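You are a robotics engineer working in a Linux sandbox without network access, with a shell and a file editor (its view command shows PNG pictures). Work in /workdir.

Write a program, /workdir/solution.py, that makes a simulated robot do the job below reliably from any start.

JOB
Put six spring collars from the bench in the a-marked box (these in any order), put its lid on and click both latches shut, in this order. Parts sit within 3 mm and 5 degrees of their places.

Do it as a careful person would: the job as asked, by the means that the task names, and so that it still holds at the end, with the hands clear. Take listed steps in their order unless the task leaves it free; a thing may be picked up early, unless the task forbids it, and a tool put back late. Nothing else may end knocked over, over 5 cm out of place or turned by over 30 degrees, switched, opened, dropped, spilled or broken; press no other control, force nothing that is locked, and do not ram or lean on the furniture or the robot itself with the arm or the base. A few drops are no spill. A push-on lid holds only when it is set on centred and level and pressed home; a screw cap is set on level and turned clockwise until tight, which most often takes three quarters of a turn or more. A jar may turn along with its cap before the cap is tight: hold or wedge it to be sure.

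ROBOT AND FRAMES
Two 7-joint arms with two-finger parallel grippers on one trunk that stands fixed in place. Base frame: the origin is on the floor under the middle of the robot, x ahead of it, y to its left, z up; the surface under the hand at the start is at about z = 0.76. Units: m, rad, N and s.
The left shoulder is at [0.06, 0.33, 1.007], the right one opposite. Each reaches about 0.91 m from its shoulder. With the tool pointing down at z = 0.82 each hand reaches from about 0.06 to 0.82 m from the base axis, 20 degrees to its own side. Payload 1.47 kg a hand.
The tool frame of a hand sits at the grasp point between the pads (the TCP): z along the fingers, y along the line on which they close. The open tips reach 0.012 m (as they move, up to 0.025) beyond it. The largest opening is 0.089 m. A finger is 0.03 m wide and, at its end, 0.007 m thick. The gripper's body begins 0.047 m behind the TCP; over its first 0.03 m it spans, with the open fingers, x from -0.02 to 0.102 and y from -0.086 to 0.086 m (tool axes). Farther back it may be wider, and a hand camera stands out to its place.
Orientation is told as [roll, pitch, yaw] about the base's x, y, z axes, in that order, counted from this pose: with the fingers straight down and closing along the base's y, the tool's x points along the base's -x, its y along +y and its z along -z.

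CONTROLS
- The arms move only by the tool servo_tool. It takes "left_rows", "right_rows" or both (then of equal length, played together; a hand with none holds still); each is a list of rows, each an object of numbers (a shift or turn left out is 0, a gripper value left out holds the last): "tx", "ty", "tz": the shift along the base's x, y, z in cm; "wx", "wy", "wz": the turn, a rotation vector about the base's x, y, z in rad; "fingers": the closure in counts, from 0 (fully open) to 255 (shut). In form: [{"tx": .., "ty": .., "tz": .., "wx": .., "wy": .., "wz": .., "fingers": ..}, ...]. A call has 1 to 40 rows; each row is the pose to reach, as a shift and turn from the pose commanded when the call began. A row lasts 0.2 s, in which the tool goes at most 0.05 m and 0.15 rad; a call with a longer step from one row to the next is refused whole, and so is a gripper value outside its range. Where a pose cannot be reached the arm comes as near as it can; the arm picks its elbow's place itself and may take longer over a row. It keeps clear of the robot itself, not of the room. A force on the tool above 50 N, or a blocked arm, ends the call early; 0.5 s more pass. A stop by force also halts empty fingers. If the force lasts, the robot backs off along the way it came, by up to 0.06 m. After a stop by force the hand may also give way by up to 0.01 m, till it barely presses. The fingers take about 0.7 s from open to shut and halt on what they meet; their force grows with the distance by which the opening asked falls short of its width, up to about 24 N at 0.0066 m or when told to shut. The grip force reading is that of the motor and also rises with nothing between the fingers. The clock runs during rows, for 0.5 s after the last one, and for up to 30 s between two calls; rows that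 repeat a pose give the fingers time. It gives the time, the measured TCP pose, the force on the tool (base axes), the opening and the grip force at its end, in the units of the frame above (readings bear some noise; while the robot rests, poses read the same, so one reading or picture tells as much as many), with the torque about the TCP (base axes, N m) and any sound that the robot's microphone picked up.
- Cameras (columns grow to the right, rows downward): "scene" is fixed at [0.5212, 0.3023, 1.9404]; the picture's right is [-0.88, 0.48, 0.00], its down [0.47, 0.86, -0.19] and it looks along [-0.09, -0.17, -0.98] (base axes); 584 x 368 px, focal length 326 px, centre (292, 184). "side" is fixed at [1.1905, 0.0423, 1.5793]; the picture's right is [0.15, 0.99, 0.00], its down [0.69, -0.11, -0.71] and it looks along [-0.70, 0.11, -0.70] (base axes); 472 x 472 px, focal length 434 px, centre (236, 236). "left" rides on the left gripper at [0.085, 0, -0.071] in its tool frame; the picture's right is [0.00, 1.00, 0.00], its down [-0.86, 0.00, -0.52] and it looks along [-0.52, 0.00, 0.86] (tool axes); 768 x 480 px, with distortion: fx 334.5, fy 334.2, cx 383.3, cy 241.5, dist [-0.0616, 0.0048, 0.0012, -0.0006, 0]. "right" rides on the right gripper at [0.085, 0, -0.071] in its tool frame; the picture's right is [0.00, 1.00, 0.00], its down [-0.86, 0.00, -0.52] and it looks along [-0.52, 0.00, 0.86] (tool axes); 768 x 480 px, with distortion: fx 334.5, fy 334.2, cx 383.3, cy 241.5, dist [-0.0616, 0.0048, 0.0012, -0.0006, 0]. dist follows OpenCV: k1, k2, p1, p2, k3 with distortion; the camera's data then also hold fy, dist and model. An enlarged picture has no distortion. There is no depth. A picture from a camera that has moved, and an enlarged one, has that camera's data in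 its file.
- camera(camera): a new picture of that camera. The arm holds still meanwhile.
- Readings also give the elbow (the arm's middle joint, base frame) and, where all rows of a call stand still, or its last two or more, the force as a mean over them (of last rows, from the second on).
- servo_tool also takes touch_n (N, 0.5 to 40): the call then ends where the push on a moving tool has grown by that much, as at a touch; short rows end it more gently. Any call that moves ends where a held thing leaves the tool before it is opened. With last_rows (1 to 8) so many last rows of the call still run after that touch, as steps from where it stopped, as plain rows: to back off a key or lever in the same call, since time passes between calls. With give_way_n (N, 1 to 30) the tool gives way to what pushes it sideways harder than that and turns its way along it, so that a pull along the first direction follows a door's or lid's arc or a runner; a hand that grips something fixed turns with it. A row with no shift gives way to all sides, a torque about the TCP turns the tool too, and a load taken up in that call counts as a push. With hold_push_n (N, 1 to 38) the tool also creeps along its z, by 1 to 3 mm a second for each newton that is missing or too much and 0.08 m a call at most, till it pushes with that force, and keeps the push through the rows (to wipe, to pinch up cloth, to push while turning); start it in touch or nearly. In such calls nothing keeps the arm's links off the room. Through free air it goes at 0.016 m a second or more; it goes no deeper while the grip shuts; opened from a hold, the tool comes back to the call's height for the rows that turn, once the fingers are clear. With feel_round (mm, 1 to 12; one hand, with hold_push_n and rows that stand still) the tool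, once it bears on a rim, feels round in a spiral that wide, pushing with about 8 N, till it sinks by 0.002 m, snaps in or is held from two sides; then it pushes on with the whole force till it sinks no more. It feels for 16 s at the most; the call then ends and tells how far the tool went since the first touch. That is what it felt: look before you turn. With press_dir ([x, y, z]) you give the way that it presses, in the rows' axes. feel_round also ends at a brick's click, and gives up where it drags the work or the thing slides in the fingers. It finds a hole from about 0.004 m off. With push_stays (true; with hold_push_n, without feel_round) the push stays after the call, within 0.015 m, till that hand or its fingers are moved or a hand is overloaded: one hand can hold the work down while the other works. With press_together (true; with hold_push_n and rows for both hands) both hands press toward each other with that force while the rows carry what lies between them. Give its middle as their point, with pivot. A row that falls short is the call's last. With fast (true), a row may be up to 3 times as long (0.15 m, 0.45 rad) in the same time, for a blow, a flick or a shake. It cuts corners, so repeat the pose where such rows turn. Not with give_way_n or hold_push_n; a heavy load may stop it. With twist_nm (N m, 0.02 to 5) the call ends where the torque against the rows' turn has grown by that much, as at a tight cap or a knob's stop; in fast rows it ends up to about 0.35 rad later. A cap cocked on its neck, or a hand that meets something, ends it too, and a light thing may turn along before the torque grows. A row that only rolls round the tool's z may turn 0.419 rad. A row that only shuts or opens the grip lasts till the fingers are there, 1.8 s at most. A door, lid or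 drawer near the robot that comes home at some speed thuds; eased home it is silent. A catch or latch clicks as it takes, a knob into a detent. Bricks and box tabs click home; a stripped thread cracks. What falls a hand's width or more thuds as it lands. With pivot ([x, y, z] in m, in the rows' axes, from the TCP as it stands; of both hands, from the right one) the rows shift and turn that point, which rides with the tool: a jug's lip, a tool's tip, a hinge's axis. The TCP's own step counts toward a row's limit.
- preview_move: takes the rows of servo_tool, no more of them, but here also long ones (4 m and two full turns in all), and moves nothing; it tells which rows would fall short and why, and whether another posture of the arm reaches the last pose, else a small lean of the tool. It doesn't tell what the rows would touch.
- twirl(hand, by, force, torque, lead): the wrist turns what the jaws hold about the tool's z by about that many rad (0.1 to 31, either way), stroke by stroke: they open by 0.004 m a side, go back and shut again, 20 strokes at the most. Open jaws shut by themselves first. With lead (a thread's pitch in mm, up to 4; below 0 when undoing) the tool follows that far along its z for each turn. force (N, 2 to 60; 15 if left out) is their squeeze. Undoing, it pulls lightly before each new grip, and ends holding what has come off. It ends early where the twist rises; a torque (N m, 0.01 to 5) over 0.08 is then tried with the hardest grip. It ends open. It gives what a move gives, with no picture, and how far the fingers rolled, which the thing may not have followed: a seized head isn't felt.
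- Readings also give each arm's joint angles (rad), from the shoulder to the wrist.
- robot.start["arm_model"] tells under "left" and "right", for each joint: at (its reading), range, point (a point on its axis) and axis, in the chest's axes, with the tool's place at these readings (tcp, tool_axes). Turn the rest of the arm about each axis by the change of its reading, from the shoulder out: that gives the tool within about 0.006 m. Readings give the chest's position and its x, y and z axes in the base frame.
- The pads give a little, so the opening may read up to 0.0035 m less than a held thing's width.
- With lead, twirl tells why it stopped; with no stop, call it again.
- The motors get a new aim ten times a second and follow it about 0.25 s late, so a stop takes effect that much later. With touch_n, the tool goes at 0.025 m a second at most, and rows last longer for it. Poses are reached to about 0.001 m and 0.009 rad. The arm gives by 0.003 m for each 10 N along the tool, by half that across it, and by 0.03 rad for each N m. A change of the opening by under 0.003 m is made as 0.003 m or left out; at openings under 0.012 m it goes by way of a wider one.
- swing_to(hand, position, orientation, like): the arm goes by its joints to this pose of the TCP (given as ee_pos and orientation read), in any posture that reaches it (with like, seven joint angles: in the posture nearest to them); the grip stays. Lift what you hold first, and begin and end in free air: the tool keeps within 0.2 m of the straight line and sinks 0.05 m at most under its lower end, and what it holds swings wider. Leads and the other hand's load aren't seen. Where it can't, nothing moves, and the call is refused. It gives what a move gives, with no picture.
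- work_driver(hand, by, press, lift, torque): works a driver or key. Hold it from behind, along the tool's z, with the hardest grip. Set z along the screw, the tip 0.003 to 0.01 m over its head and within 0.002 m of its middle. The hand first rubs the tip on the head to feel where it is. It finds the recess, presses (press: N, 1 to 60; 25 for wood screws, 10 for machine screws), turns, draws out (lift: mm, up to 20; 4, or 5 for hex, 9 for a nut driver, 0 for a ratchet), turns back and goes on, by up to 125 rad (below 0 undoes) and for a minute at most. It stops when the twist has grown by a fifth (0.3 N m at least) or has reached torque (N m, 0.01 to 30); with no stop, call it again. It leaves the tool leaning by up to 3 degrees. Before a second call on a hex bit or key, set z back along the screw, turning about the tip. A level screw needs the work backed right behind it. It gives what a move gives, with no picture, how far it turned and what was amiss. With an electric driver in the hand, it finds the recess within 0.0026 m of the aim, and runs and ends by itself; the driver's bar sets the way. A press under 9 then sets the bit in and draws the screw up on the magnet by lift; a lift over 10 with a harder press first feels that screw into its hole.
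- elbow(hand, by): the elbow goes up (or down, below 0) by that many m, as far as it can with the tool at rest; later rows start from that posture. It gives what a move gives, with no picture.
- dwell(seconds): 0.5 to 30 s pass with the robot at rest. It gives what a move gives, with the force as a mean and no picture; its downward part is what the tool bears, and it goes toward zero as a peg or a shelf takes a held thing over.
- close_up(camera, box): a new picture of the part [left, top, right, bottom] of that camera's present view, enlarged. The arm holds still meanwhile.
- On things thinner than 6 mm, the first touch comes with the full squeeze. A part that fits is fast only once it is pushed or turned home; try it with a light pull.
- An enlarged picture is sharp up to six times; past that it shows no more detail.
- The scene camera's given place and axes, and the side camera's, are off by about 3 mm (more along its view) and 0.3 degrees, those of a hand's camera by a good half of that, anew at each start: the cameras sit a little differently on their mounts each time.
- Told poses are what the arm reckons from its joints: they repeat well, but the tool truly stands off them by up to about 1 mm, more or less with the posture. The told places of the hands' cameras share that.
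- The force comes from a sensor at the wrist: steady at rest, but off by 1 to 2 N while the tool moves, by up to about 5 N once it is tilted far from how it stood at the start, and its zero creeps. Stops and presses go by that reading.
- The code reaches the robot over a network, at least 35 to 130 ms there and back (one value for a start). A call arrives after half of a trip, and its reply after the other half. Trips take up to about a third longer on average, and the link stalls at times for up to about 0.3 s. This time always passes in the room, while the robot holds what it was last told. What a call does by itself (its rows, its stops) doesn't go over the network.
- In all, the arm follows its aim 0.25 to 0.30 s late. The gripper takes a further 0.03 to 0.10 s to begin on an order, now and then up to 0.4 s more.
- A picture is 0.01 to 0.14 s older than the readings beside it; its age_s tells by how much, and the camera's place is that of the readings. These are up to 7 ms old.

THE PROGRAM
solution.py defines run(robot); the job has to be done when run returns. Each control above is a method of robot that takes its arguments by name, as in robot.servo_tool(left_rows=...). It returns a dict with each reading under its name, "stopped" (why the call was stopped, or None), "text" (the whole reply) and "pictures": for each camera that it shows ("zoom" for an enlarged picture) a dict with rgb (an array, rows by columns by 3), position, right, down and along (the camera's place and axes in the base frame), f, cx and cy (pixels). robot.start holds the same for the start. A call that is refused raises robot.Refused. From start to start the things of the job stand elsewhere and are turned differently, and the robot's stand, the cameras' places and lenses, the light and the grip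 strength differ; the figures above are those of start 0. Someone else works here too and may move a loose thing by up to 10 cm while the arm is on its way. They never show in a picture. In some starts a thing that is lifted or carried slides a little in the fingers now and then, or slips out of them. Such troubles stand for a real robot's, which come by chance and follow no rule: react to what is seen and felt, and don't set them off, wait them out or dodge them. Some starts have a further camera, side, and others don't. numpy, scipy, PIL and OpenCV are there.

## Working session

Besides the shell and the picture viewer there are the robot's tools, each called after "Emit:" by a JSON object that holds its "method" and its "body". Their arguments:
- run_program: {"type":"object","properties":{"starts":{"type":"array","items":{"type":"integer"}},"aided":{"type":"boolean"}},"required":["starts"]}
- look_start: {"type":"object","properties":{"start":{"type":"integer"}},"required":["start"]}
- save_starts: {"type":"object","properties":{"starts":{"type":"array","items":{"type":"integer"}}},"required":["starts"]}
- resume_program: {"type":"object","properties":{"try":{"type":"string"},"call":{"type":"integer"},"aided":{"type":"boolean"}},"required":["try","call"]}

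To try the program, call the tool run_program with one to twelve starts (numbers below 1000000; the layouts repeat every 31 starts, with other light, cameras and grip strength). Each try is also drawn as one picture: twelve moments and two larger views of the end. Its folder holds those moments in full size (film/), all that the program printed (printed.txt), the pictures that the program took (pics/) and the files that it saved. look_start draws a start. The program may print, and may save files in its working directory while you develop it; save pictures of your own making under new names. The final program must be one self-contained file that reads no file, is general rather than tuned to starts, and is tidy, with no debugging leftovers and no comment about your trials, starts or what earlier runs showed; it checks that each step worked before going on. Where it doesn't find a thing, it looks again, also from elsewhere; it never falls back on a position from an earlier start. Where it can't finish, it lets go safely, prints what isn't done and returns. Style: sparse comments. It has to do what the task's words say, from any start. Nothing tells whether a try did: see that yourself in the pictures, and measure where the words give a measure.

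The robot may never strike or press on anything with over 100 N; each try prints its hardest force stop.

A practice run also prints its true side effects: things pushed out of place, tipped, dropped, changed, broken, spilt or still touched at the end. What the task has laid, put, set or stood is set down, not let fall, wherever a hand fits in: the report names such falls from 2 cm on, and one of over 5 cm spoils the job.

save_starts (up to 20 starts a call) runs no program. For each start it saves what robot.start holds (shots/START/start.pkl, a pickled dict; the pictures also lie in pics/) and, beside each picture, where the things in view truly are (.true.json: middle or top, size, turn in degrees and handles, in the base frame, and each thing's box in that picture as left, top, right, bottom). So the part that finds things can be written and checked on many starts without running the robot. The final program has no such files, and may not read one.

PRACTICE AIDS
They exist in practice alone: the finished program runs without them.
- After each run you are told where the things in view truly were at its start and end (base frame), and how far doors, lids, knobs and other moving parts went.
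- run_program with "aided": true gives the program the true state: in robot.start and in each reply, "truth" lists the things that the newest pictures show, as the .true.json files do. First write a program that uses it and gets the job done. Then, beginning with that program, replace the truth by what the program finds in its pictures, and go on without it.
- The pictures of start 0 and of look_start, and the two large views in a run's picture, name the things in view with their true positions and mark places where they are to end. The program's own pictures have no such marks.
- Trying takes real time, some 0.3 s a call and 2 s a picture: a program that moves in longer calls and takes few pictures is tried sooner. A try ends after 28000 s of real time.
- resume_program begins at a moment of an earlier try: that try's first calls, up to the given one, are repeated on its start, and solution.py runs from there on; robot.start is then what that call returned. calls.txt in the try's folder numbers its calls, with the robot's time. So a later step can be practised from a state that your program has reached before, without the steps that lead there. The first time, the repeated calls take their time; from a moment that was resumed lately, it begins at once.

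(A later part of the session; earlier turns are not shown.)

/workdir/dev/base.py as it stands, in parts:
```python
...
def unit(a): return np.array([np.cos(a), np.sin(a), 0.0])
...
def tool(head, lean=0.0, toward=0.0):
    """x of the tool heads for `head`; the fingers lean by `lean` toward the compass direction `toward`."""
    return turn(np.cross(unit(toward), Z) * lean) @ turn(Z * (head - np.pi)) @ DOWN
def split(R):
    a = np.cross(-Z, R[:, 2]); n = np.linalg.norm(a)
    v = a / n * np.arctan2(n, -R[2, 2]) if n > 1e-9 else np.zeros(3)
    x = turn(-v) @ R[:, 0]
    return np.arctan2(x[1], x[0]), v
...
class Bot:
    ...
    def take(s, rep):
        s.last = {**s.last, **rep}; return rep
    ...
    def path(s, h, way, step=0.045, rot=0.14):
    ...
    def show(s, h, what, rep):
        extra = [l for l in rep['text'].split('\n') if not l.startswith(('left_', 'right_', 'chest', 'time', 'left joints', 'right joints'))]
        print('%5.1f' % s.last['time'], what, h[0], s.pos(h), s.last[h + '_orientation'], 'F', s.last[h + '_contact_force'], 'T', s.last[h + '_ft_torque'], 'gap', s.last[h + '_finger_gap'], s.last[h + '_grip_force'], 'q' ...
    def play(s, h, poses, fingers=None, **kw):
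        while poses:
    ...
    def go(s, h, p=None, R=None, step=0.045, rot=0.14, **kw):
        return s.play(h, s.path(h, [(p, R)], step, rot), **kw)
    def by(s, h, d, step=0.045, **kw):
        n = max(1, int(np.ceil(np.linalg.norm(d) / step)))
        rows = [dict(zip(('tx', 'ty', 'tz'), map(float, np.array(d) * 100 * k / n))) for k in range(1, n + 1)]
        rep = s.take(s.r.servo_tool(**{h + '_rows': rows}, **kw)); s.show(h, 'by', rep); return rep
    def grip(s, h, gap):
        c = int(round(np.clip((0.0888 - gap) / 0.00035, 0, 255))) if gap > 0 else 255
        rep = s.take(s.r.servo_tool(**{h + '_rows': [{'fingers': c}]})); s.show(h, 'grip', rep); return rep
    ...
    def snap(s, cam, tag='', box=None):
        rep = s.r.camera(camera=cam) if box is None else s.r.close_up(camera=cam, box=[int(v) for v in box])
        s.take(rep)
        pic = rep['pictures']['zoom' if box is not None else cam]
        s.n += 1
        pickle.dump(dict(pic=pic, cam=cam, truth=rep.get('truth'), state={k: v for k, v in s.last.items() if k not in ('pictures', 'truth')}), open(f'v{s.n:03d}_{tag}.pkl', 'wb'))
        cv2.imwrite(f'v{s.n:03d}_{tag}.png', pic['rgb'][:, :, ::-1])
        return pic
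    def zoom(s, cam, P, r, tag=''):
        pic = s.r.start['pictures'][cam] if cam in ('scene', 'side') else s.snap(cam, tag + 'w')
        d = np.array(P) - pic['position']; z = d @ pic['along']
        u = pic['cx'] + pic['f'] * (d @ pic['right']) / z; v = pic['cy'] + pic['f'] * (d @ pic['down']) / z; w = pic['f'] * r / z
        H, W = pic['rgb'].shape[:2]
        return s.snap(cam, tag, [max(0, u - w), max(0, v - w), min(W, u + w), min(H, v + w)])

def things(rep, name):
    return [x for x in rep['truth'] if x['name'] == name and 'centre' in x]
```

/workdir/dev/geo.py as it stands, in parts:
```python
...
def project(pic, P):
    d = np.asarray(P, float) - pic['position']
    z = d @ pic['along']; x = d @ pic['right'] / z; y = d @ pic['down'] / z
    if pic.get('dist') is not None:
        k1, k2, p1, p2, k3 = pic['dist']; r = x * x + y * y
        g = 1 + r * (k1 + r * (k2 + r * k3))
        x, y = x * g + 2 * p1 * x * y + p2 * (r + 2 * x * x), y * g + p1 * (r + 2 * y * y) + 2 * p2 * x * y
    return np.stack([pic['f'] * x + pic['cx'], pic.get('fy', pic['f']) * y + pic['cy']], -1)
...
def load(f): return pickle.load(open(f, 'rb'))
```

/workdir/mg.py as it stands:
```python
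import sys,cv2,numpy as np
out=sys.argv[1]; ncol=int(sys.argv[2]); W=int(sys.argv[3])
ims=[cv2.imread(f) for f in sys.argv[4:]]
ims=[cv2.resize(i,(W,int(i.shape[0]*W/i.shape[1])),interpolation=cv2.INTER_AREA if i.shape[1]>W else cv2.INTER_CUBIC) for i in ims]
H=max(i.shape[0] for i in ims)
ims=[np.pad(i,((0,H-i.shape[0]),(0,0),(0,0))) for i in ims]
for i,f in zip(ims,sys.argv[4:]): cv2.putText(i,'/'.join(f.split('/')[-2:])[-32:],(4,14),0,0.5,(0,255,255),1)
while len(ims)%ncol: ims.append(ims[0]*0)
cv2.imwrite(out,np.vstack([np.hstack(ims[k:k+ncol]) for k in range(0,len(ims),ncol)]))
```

View /tmp/m1.png

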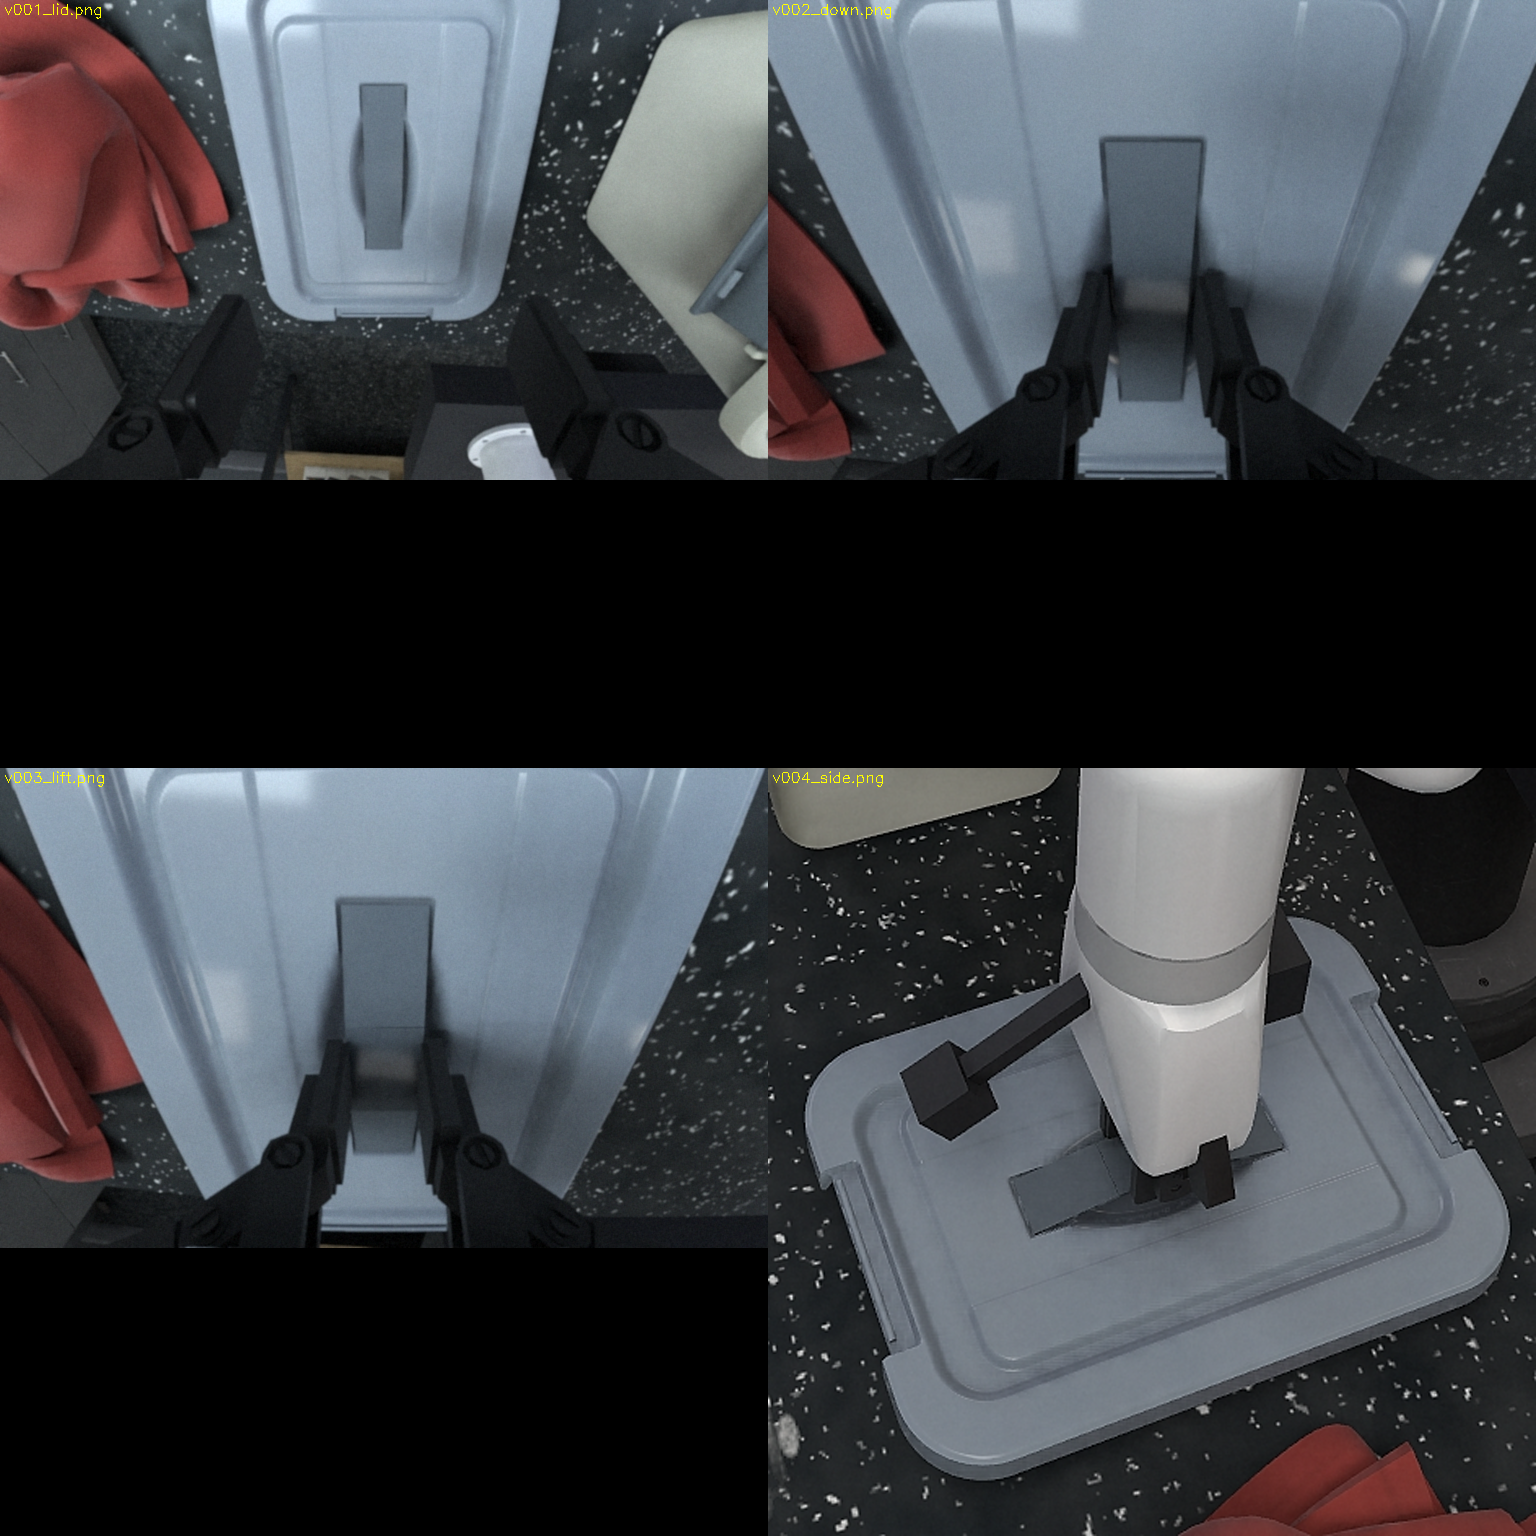

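```bash
cd /workdir; python3 - <<'E'
s=open('dev/base.py').read()
s=s.replace("""extra = [l for l in rep['text'].split('\\n') if not l.startswith(('left_', 'right_', 'chest', 'time', 'left joints', 'right joints'))]""","""extra = [l for l in rep['text'].split('\\n') if not l.startswith(('left_', 'right_', 'chest', 'time', 'left joints', 'right joints', 'stopped'))]
        if not s.verbose: return""").replace("rep['stopped'] or '', extra or '')","(rep['stopped'] or '')[:75], extra or '')")
open('dev/base.py','w').write(s)
E
cat > dev/ex3.py <<'E'
def run(robot):
    b = Bot(robot); L = 'left'; Rr = 'right'
    P = np.array([0.45, -0.15, 1.05])
    b.go(Rr, P, tool(0.0))
    b.go(L, [0.45, 0.3, 1.15], tool(-np.pi / 2))
    b.go(L, [0.45, 0.17, 1.10], tool(-np.pi / 2, np.radians(105), -np.pi / 2))
    b.grip(Rr, 0.03)
    b.snap(L, 'a')
    b.go(Rr, P, tool(np.pi / 2)); b.snap(L, 'b')
    b.go(Rr, P, tool(-np.pi / 2)); b.snap(L, 'c')
    b.grip(Rr, 0.0); b.snap(L, 'd')
    b.grip(Rr, 0.065); b.snap(L, 'e')
    b.grip(Rr, 0.089); b.snap(L, 'f')
E
cat dev/base.py dev/ex3.py > solution.py
```

```text
(no output)
```

Emit:
{"method": "run_program", "body": {"starts": [8]}}

```text
start 8: the program ran to its end; ended at 27 s after 17 calls; force stops 0; side effects: none; picture: runs/005_start8/film.png
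truly, at the start (base frame, m): spring collar middle [0.394, -0.006, 0.771], turned 8.0 degrees; A-marked box top [0.518, 0.28, 0.763], turned 89.0 degrees; spring collar middle [0.481, -0.245, 0.771], turned -12.0 degrees; spring collar middle [0.41, -0.114, 0.771], turned 0.0 degrees; spring collar middle [0.565, -0.041, 0.771], turned -3.0 degrees; spring collar middle [0.702, -0.054, 0.771], turned -99.0 degrees; spring collar middle [0.65, -0.248, 0.771], turned -24.0 degrees; A-marked box middle [0.518, 0.28, 0.848], turned 89.0 degrees; A-marked box lid middle [0.474, 0.563, 0.768], turned 6.0 degrees; collar grip middle [0.39, -0.128, 0.775], turned to -0.0 degrees (shut 0.0, open 40.0); A-marked box front latch middle [0.515, 0.139, 0.911], turned to 165.0 degrees (shut 0.0, open 165.0); collar grip middle [0.377, -0.023, 0.775], turned to -0.0 degrees (shut 0.0, open 40.0); grey latch tongue middle [0.515, 0.129, 0.904], turned to 0.0 degrees (shut 0.0, open 20.0); collar grip middle [0.459, -0.255, 0.775], turned to -0.0 degrees (shut 0.0, open 40.0); collar grip middle [0.545, -0.054, 0.775], turned to -0.0 degrees (shut 0.0, open 40.0); A-marked box rear latch middle [0.52, 0.42, 0.911], turned to 165.0 degrees (shut 0.0, open 165.0)
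truly, at the end (base frame, m): spring collar middle [0.394, -0.006, 0.771], turned 8.0 degrees; A-marked box top [0.518, 0.28, 0.763], turned 89.0 degrees; spring collar middle [0.481, -0.245, 0.771], turned -12.0 degrees; spring collar middle [0.41, -0.114, 0.771], turned 0.0 degrees; spring collar middle [0.565, -0.041, 0.771], turned -3.0 degrees; spring collar middle [0.702, -0.054, 0.771], turned -99.0 degrees; spring collar middle [0.65, -0.248, 0.771], turned -24.0 degrees; A-marked box middle [0.518, 0.28, 0.848], turned 89.0 degrees; A-marked box lid middle [0.474, 0.563, 0.768], turned 6.0 degrees; A-marked box front latch middle [0.515, 0.139, 0.911], turned to 165.0 degrees (shut 0.0, open 165.0); grey latch tongue middle [0.515, 0.129, 0.904], turned to 0.0 degrees (shut 0.0, open 20.0); collar grip middle [0.39, -0.128, 0.775], turned to -0.0 degrees (shut 0.0, open 40.0); collar grip middle [0.459, -0.255, 0.775], turned to -0.0 degrees (shut 0.0, open 40.0); collar grip middle [0.545, -0.054, 0.775], turned to -0.0 degrees (shut 0.0, open 40.0); collar grip middle [0.377, -0.023, 0.775], turned to -0.0 degrees (shut 0.0, open 40.0); A-marked box rear latch middle [0.52, 0.42, 0.911], turned to 165.0 degrees (shut 0.0, open 165.0)
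truly, parts that move: collar grip turns from 0 (shut) to 40 (open) degrees: -0 at the start, -0 to -0 on the way, -0 at the end; A-marked box front latch turns from 0 (shut) to 165 (open) degrees: 165 at the start, 165 to 165 on the way, 165 at the end; collar grip turns from 0 (shut) to 40 (open) degrees: -0 at the start, -0 to -0 on the way, -0 at the end; grey latch tongue turns from 0 (shut) to 20 (open) degrees: 0 at the start, 0 to 0 on the way, 0 at the end; collar grip turns from 0 (shut) to 40 (open) degrees: -0 at the start, -0 to -0 on the way, -0 at the end; collar grip turns from 0 (shut) to 40 (open) degrees: -0 at the start, -0 to -0 on the way, -0 at the end; A-marked box rear latch turns from 0 (shut) to 165 (open) degrees: 165 at the start, 165 to 165 on the way, 165 at the end; collar grip turns from 0 (shut) to 40 (open) degrees: -0 at the start, -0 to -0 on the way, -0 at the end
  4.5 go r [ 0.4371 -0.1427  1.0568] [-0.001, -0.002, -2.596] F [0.2, 0.1, 0.3] T [-0.02, 0.03, 0.01] gap 0.0888 0.1 q [ 0.54 -0.2  -0.08  1.99 -0.01  1.35 -0.08]  
  5.9 go r [ 0.4501 -0.1502  1.0502] [0.0, 0.0, -3.138] F [0.2, 0.3, -0.2] T [-0.06, 0.03, 0.0] gap 0.0888 0.1 q [ 0.48 -0.17 -0.04  1.98 -0.01  1.33  0.44]  
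  9.0 go l [0.4501 0.3006 1.1496] [0.002, 0.002, 1.576] F [-0.1, 0.2, -0.1] T [-0.02, -0.01, 0.0] gap 0.0888 0.0 q [ 0.98 -0.36 -0.7   1.77 -0.23  1.65 -1.27]  
 12.4 go l [0.4496 0.1693 1.0999] [-3.117, 1.311, -1.545] F [-3.0, -0.5, -4.6] T [-0.67, 0.12, 0.44] gap 0.0888 0.1 q [ 1.49 -1.23 -1.45  2.45  0.82  0.89 -2.06]  
 13.7 grip r [ 0.4502 -0.1503  1.0502] [-0.002, 0.002, 3.14] F [0.0, -0.2, 0.5] T [0.02, 0.0, 0.0] gap 0.0301 0.1 q [ 0.48 -0.17 -0.04  1.99 -0.01  1.32  0.44]  
 16.9 go r [ 0.4502 -0.1499  1.0499] [0.002, 0.0, -1.567] F [-0.1, 0.4, 0.0] T [-0.07, -0.01, 0.0] gap 0.0301 0.0 q [ 0.58 -0.17 -0.13  1.99 -0.02  1.32 -1.12]  
 21.5 go r [ 0.45   -0.1502  1.05  ] [0.002, 0.0, 2.117] F [0.1, 0.1, 0.4] T [-0.02, 0.0, 0.01] gap 0.0301 0.0 q [ 0.43 -0.17  0.    1.98  0.    1.33  1.46]  
 23.0 go r [ 0.4498 -0.1499  1.05  ] [0.002, 0.0, 1.573] F [0.2, -0.2, -0.1] T [0.02, 0.04, 0.0] gap 0.0301 0.0 q [ 0.38 -0.17  0.05  1.98  0.01  1.33  2.  ]  
 24.2 grip r [ 0.4499 -0.15    1.0501] [0.002, 0.0, 1.573] F [0.1, -0.2, 0.0] T [0.03, 0.01, 0.0] gap 0.0 23.0 q [ 0.38 -0.17  0.05  1.98  0.01  1.33  1.99]  
 25.8 grip r [ 0.4499 -0.15    1.0501] [0.002, 0.0, 1.573] F [0.2, -0.1, -0.1] T [0.01, 0.03, 0.0] gap 0.0653 0.0 q [ 0.38 -0.17  0.05  1.98  0.01  1.33  1.99]  
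 27.0 grip r [ 0.4499 -0.15    1.0501] [0.002, 0.0, 1.573] F [0.3, -0.1, -0.1] T [0.01, 0.04, 0.0] gap 0.0888 0.1 q [ 0.38 -0.17  0.05  1.98  0.01  1.33  1.99]
```

```bash
cd /workdir; cat >> dev/geo.py <<'E'
def plane(pic, o, U, V, ra, rb, res, grid=0.01):
    a = np.arange(ra[0], ra[1], res); b = np.arange(rb[1], rb[0], -res)
    A, B = np.meshgrid(a, b)
    P = np.array(o) + A[..., None] * np.array(U) + B[..., None] * np.array(V)
    uv = (project(pic, P) - 0.5).astype(np.float32)
    im = cv2.remap(pic['rgb'][:, :, ::-1].copy(), uv[..., 0], uv[..., 1], cv2.INTER_CUBIC)
    im = (255 * (im / 255.) ** 0.6).astype(np.uint8)
    ov = im.copy()
    for v in range(-40, 41):
        x = int(round((v * grid - ra[0]) / res)); y = int(round((rb[1] - v * grid) / res))
        col = (0, 0, 255) if v == 0 else (0, 255, 255) if v % 5 == 0 else (0, 160, 0)
        cv2.line(ov, (x, 0), (x, im.shape[0]), col, 1); cv2.line(ov, (0, y), (im.shape[1], y), col, 1)
    return cv2.addWeighted(im, .65, ov, .35, 0)
E
python3 -c "
import sys; sys.path.insert(0,'dev')
from geo import *
d='runs/005_start8/'
ims=[plane(load(d+f+'.pkl')['pic'],[.45,-.15,1.05],[1,0,0],[0,0,1],(-.12,.12),(-.04,.30),.00045) for f in ['v001_a','v002_b','v003_c','v004_d','v005_e','v006_f']]
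cv2.imwrite('/tmp/m1.png',np.vstack([np.hstack(ims[:3]),np.hstack(ims[3:])]))
print(load(d+'v001_a.pkl')['pic']['position'])
"
```

```text
[0.449  0.2589 1.1636]
```

View /tmp/m1.png

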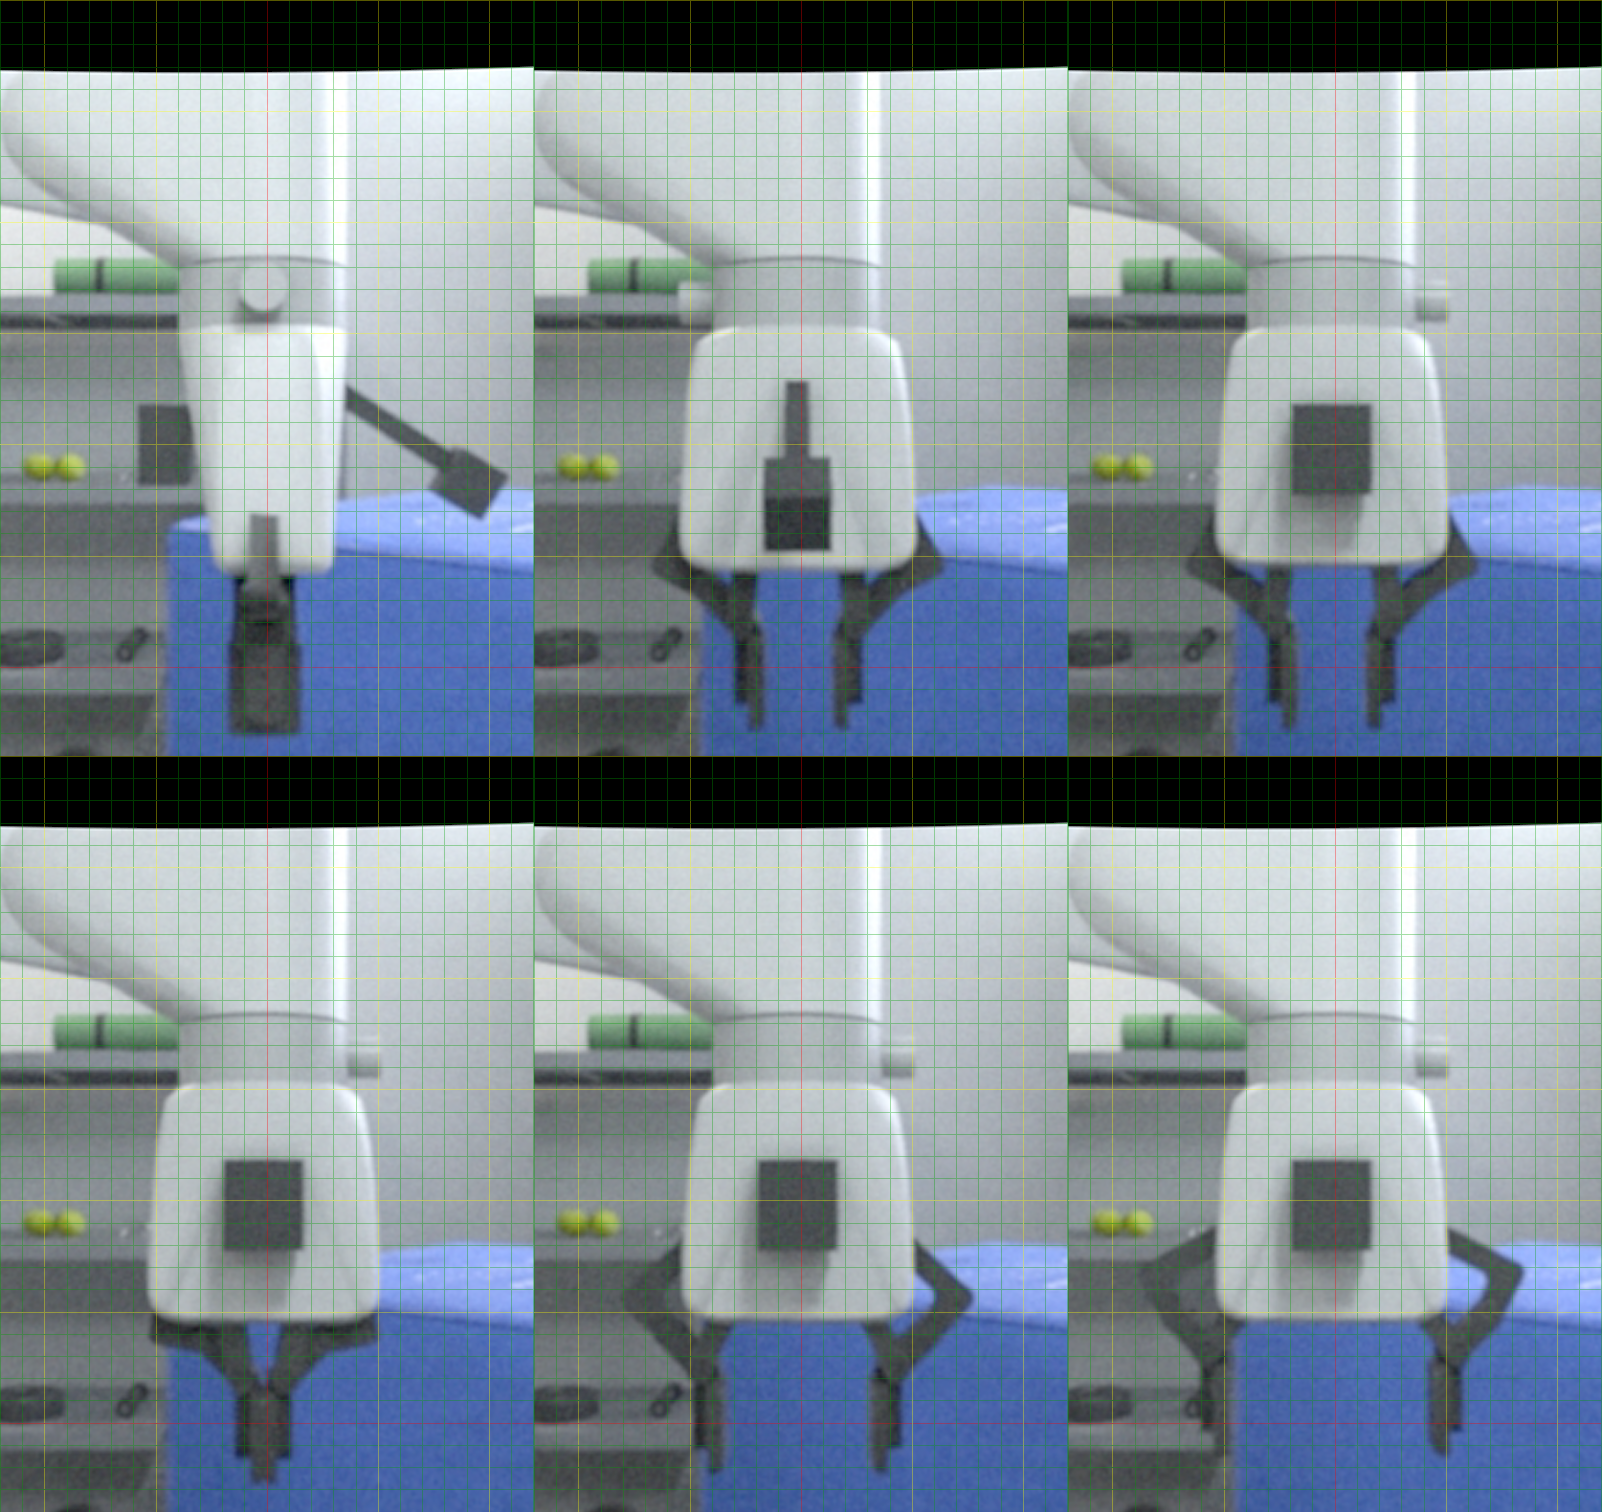

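```bash
cd /workdir; cat > dev/ex4.py <<'E'
def run(robot):
    b = Bot(robot); L = 'left'; Rr = 'right'
    lid = things(robot.start, 'A-marked box lid')[0]
    box = things(robot.start, 'A-marked box')[0]
    c = np.array(lid['centre']); yaw = np.radians((lid['yaw'] + 90) % 180 - 90); c[2] = 0
    B = np.array(box['centre']); by = np.radians((box['yaw'] + 90) % 180 - 90); B[2] = 0
    b.go(L, B + Z * 1.12 - 0.05 * unit(by), tool(by)); b.snap(L, 'box')
    b.go(L, B + Z * 1.02 - 0.05 * unit(by), tool(by)); b.snap(L, 'box')
    R = tool(yaw)
    b.go(L, c + Z * 1.05, R)
    b.grip(L, 0.031)
    b.go(L, c + Z * 0.805, R)
    b.go(L, c + Z * 0.802, R)
    b.by(L, [0, 0, -0.02], step=0.001, touch_n=3.0)
    b.take(robot.servo_tool(left_rows=[{}] * 6, hold_push_n=10)); b.show(L, 'push', b.last)
    b.snap(L, 'down')
    b.grip(L, 0.0)
    b.by(L, [0, 0, 0.04], step=0.004)
    b.snap(L, 'lift')
    b.go(L, c + Z * 1.02, R, step=0.025)
    b.go(L, B + Z * 1.02, tool(by), step=0.025, rot=0.1)
    b.go(L, B + Z * 1.0, tool(by), step=0.01)
    b.snap(L, 'over')
    b.go(Rr, B + Z * 0.96 - 0.24 * unit(by), tool(by + np.pi, np.radians(60), by))
    b.snap(Rr, 'side')
    for i in range(12):
        b.by(L, [0, 0, -0.004], step=0.002, touch_n=4.0)
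        if b.last['stopped']: break
    b.snap(Rr, 'side')
    b.take(robot.servo_tool(left_rows=[{}] * 6, hold_push_n=10)); b.show(L, 'push', b.last)
    b.snap(Rr, 'side')
    b.grip(L, 0.032)
    b.by(L, [0, 0, 0.1])
    b.snap(L, 'on')
    b.zoom(Rr, B + Z * 0.92 - 0.14 * unit(by), 0.06, 'latch')
    P = B + Z * 0.92 - 0.14 * unit(by)
    a = by - np.pi / 2
    b.go(Rr, P + Z * 0.12 - 0.1 * unit(by), tool(by + np.pi, np.radians(30), by))
    b.go(Rr, P + Z * 0.05 - 0.13 * unit(a), tool(a + np.pi))
    b.zoom(Rr, P, 0.06, 'latch')
E
cat dev/base.py dev/ex4.py > solution.py
```

```text
(no output)
```

Emit:
{"method": "run_program", "body": {"starts": [8], "aided": true}}

```text
start 8: the program ran to its end; ended at 71 s after 46 calls; force stops 0; side effects: none; picture: runs/006_start8/film.png
truly, at the start (base frame, m): spring collar middle [0.394, -0.006, 0.771], turned 8.0 degrees; A-marked box top [0.518, 0.28, 0.763], turned 89.0 degrees; spring collar middle [0.481, -0.245, 0.771], turned -12.0 degrees; spring collar middle [0.41, -0.114, 0.771], turned 0.0 degrees; spring collar middle [0.565, -0.041, 0.771], turned -3.0 degrees; spring collar middle [0.702, -0.054, 0.771], turned -99.0 degrees; spring collar middle [0.65, -0.248, 0.771], turned -24.0 degrees; A-marked box middle [0.518, 0.28, 0.848], turned 89.0 degrees; A-marked box lid middle [0.474, 0.563, 0.768], turned 6.0 degrees; collar grip middle [0.39, -0.128, 0.775], turned to -0.0 degrees (shut 0.0, open 40.0); A-marked box front latch middle [0.515, 0.139, 0.911], turned to 165.0 degrees (shut 0.0, open 165.0); collar grip middle [0.377, -0.023, 0.775], turned to -0.0 degrees (shut 0.0, open 40.0); grey latch tongue middle [0.515, 0.129, 0.904], turned to 0.0 degrees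 (shut 0.0, open 20.0); collar grip middle [0.459, -0.255, 0.775], turned to -0.0 degrees (shut 0.0, open 40.0); collar grip middle [0.545, -0.054, 0.775], turned to -0.0 degrees (shut 0.0, open 40.0); A-marked box rear latch middle [0.52, 0.42, 0.911], turned to 165.0 degrees (shut 0.0, open 165.0)
truly, at the end (base frame, m): spring collar middle [0.394, -0.006, 0.771], turned 8.0 degrees; spring collar middle [0.481, -0.245, 0.771], turned -12.0 degrees; spring collar middle [0.41, -0.114, 0.771], turned 0.0 degrees; spring collar middle [0.565, -0.041, 0.771], turned -3.0 degrees; spring collar middle [0.702, -0.054, 0.771], turned -99.0 degrees; spring collar middle [0.65, -0.248, 0.771], turned -24.0 degrees; A-marked box middle [0.518, 0.28, 0.848], turned 89.0 degrees; A-marked box lid middle [0.518, 0.281, 0.933], turned 89.0 degrees; A-marked box lid handle middle [0.518, 0.281, 0.937], slid to -0.0 (shut 0.0, open 0.022); grey strap end middle [0.519, 0.321, 0.937], turned to 0.0 degrees (shut 0.0, open 33.0); grey strap end middle [0.518, 0.24, 0.937], turned to 0.0 degrees (shut 0.0, open 33.0); A-marked box front latch middle [0.516, 0.139, 0.911], turned to 165.0 degrees (shut 0.0, open 165.0); grey latch tongue middle [0.515, 0.129, 0.904], turned to 0.0 degrees (shut 0.0, open 20.0); A-marked box rear latch middle [0.52, 0.42, 0.911], turned to 165.0 degrees (shut 0.0, open 165.0); grey latch tongue middle [0.521, 0.43, 0.904], turned to 0.0 degrees (shut 0.0, open 20.0); collar grip middle [0.377, -0.023, 0.775], turned to -0.0 degrees (shut 0.0, open 40.0)
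truly, parts that move: collar grip turns from 0 (shut) to 40 (open) degrees: -0 at the start, -0 to -0 on the way, -0 at the end; A-marked box front latch turns from 0 (shut) to 165 (open) degrees: 165 at the start, 165 to 165 on the way, 165 at the end; collar grip turns from 0 (shut) to 40 (open) degrees: -0 at the start, -0 to -0 on the way, -0 at the end; grey latch tongue turns from 0 (shut) to 20 (open) degrees: 0 at the start, 0 to 0 on the way, 0 at the end; collar grip turns from 0 (shut) to 40 (open) degrees: -0 at the start, -0 to -0 on the way, -0 at the end; collar grip turns from 0 (shut) to 40 (open) degrees: -0 at the start, -0 to -0 on the way, -0 at the end; A-marked box rear latch turns from 0 (shut) to 165 (open) degrees: 165 at the start, 165 to 165 on the way, 165 at the end; grey latch tongue turns from 0 (shut) to 20 (open) degrees: 0 at the start, 0 to 0 on the way, 0 at the end
68]  
 46.2 by l [0.518 0.28  0.988] [0.0, -0.004, -1.583] F [-0.1, 0.0, -1.0] T [0.0, -0.01, -0.01] gap 0.0269 27.1 q [ 0.48 -0.04 -0.37  2.03 -0.01  1.16  1.68]  
 47.2 by l [0.5179 0.2801 0.9837] [-0.002, -0.004, -1.583] F [-0.1, 0.0, -1.2] T [-0.01, -0.02, 0.0] gap 0.0269 27.2 q [ 0.48 -0.04 -0.37  2.04 -0.01  1.14  1.68]  
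 48.3 by l [0.518  0.2802 0.9803] [0.0, -0.004, -1.583] F [0.0, -0.1, -1.1] T [0.01, 0.0, -0.01] gap 0.0269 27.4 q [ 0.48 -0.04 -0.36  2.04 -0.01  1.13  1.68]  
 49.4 by l [0.5182 0.2802 0.9761] [-0.002, -0.004, -1.583] F [0.0, -0.1, -1.1] T [0.01, 0.0, 0.0] gap 0.0269 26.8 q [ 0.48 -0.04 -0.36  2.05 -0.01  1.12  1.68]  
 50.4 by l [0.5182 0.2801 0.9719] [-0.002, -0.004, -1.583] F [0.0, -0.1, -0.9] T [0.01, 0.0, 0.0] gap 0.0269 26.7 q [ 0.48 -0.03 -0.36  2.06 -0.01  1.11  1.67]  
 51.5 by l [0.5185 0.28   0.9681] [0.0, -0.004, -1.583] F [0.1, -0.1, -1.1] T [0.01, 0.02, 0.01] gap 0.0269 27.0 q [ 0.48 -0.03 -0.36  2.07 -0.01  1.1   1.67]  
 52.5 by l [0.5176 0.28   0.9641] [0.0, -0.002, -1.583] F [0.1, -0.1, -0.9] T [0.05, 0.0, 0.0] gap 0.0269 27.1 q [ 0.48 -0.03 -0.36  2.08 -0.01  1.09  1.67]  
 53.5 by l [0.5178 0.2803 0.9604] [0.0, 0.0, -1.583] F [0.0, -0.1, -0.5] T [0.09, -0.02, 0.0] gap 0.0269 26.5 q [ 0.48 -0.02 -0.36  2.09 -0.01  1.08  1.68]  
 54.9 by l [0.5182 0.2803 0.9587] [0.0, 0.003, -1.583] F [-0.2, -0.1, -0.1] T [0.13, -0.08, 0.01] gap 0.0269 27.1 q [ 0.48 -0.02 -0.36  2.09 -0.01  1.07  1.68] stopped in row 2 (left hand): the force on the tool changed by as much as w 
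 56.9 push l [0.5186 0.2802 0.9583] [0.003, -0.002, -1.583] F [-2.2, -0.9, 8.6] T [0.09, 0.09, -0.02] gap 0.0269 27.3 q [ 0.47 -0.02 -0.36  2.09 -0.01  1.07  1.67]  
 58.9 grip l [0.5189 0.2801 0.9596] [0.003, -0.004, -1.583] F [0.1, -0.2, 2.5] T [0.02, -0.03, -0.01] gap 0.0317 0.1 q [ 0.47 -0.02 -0.36  2.09 -0.    1.07  1.67]  
 60.2 by l [0.5175 0.2806 1.0523] [0.002, -0.002, -1.583] F [0.0, 0.1, -0.2] T [-0.03, -0.01, 0.0] gap 0.032 0.0 q [ 0.46 -0.07 -0.34  1.87 -0.02  1.34  1.69]  
 62.3 go r [0.5137 0.0402 1.0403] [0.004, -0.52, 1.554] F [0.4, 0.2, 0.4] T [-0.05, 0.06, 0.02] gap 0.0888 0.0 q [ 0.72  0.15 -0.2   1.77  0.56  1.01  1.86]  
 66.5 go r [0.446  0.0939 1.0027] [-0.157, 0.19, -2.25] F [0.4, 0.1, 0.0] T [-0.01, 0.05, 0.02] gap 0.0888 0.1 q [ 0.72  0.2   0.06  1.75  0.19  1.03 -0.22]  
 70.5 go r [0.3855 0.1424 0.9697] [0.0, 0.001, -0.014] F [-0.1, 0.0, -0.2] T [-0.02, -0.02, 0.0] gap 0.0888 0.1 q [ 0.73  0.36  0.28  1.58 -0.1   1.22 -2.09]
```

```bash
cd /workdir; D=$(ls -d runs/* | tail -1); head -14 $D/printed.txt | cut -c1-260; cd $D;  python3 ../../mg.py /tmp/m1.png 3 640 v0*.png
```

```text
  4.2 go l [0.4279 0.2224 1.1404] [0.0, 0.002, 2.485] F [-0.2, -0.1, -0.1] T [0.0, -0.02, 0.01] gap 0.0888 0.1 q [ 0.78 -0.32 -0.39  1.84 -0.12  1.6  -0.26]  
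  8.1 go l [0.5176 0.2304 1.1195] [0.0, -0.004, -1.588] F [-0.1, -0.1, 0.4] T [0.01, 0.0, 0.0] gap 0.0888 0.0 q [ 0.51 -0.02 -0.29  1.62 -0.    1.54  1.77]  
  9.6 go l [0.5171 0.23   1.0201] [0.002, 0.0, -1.588] F [-0.2, -0.1, 0.3] T [0.01, -0.01, -0.01] gap 0.0888 0.0 q [ 0.5  -0.04 -0.28  1.93 -0.01  1.25  1.78]  
 12.8 go l [0.4731 0.5626 1.0503] [-0.002, 0.001, -3.039] F [0.0, -0.1, 0.1] T [0.0, -0.01, 0.0] gap 0.0888 0.2 q [ 0.35 -0.03 -0.85  1.83 -0.03  1.33 -0.39]  
 14.2 grip l [0.4731 0.5628 1.0502] [-0.002, 0.001, -3.037] F [-0.1, 0.0, 0.0] T [0.0, -0.03, 0.0] gap 0.032 0.0 q [ 0.35 -0.03 -0.85  1.83 -0.03  1.33 -0.39]  
 16.9 go l [0.4756 0.5617 0.8043] [-0.002, 0.001, -3.037] F [0.0, -0.1, 0.1] T [0.01, 0.01, 0.0] gap 0.032 0.0 q [ 0.24  0.37 -0.76  2.2   0.4   0.7  -0.69]  
 18.6 go l [0.4733 0.5638 0.8022] [-0.002, 0.001, -3.037] F [0.0, -0.1, 0.0] T [0.01, 0.01, 0.0] gap 0.032 0.2 q [ 0.23  0.37 -0.75  2.21  0.4   0.69 -0.7 ]  
 20.9 by l [0.4733 0.5641 0.7965] [-0.004, 0.001, -3.037] F [0.0, -0.5, 0.5] T [0.0, -0.02, 0.01] gap 0.0317 0.1 q [ 0.22  0.39 -0.74  2.21  0.42  0.68 -0.71] stopped in row 9 (left hand): the force on the tool changed by as much as w 
 22.8 push l [0.4741 0.5648 0.7925] [0.0, 0.002, -3.033] F [-1.1, -0.4, 8.1] T [-0.03, 0.02, -0.02] gap 0.0312 0.1 q [ 0.21  0.4  -0.73  2.2   0.43  0.68 -0.72]  
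 24.2 grip l [0.4742 0.5643 0.7928] [0.002, 0.005, -3.037] F [-1.8, -1.7, 8.4] T [0.2, -0.15, -0.06] gap 0.0269 27.0 q [ 0.21  0.4  -0.73  2.2   0.43  0.68 -0.72]  
 26.9 by l [0.4732 0.564  0.8286] [0.002, 0.005, -3.037] F [0.1, -0.1, -1.1] T [0.01, 0.02, 0.0] gap 0.0269 27.2 q [ 0.26  0.3  -0.79  2.2   0.32  0.75 -0.65]  
 29.3 go l [0.4741 0.5628 1.0197] [-0.002, -0.005, -3.035] F [0.0, -0.2, -1.2] T [0.03, 0.0, 0.0] gap 0.0269 27.1 q [ 0.34 -0.01 -0.84  1.9  -0.01  1.26 -0.4 ]  
 32.9 go l [0.5179 0.28   1.0201] [0.0, 0.0, -1.594] F [0.2, -0.2, -0.9] T [0.0, 0.04, 0.0] gap 0.0269 27.3 q [ 0.49 -0.06 -0.37  1.95 -0.02  1.25  1.68]  
 34.2 go l [0.5178 0.2803 0.9999] [-0.002, -0.004, -1.583] F [-0.1, 0.0, -0.9] T [-0.01, -0.01, 0.0] gap 0.0269 27.4 q [ 0.48 -0.05 -0.37  2.   -0.02  1.19  1.68]  
```

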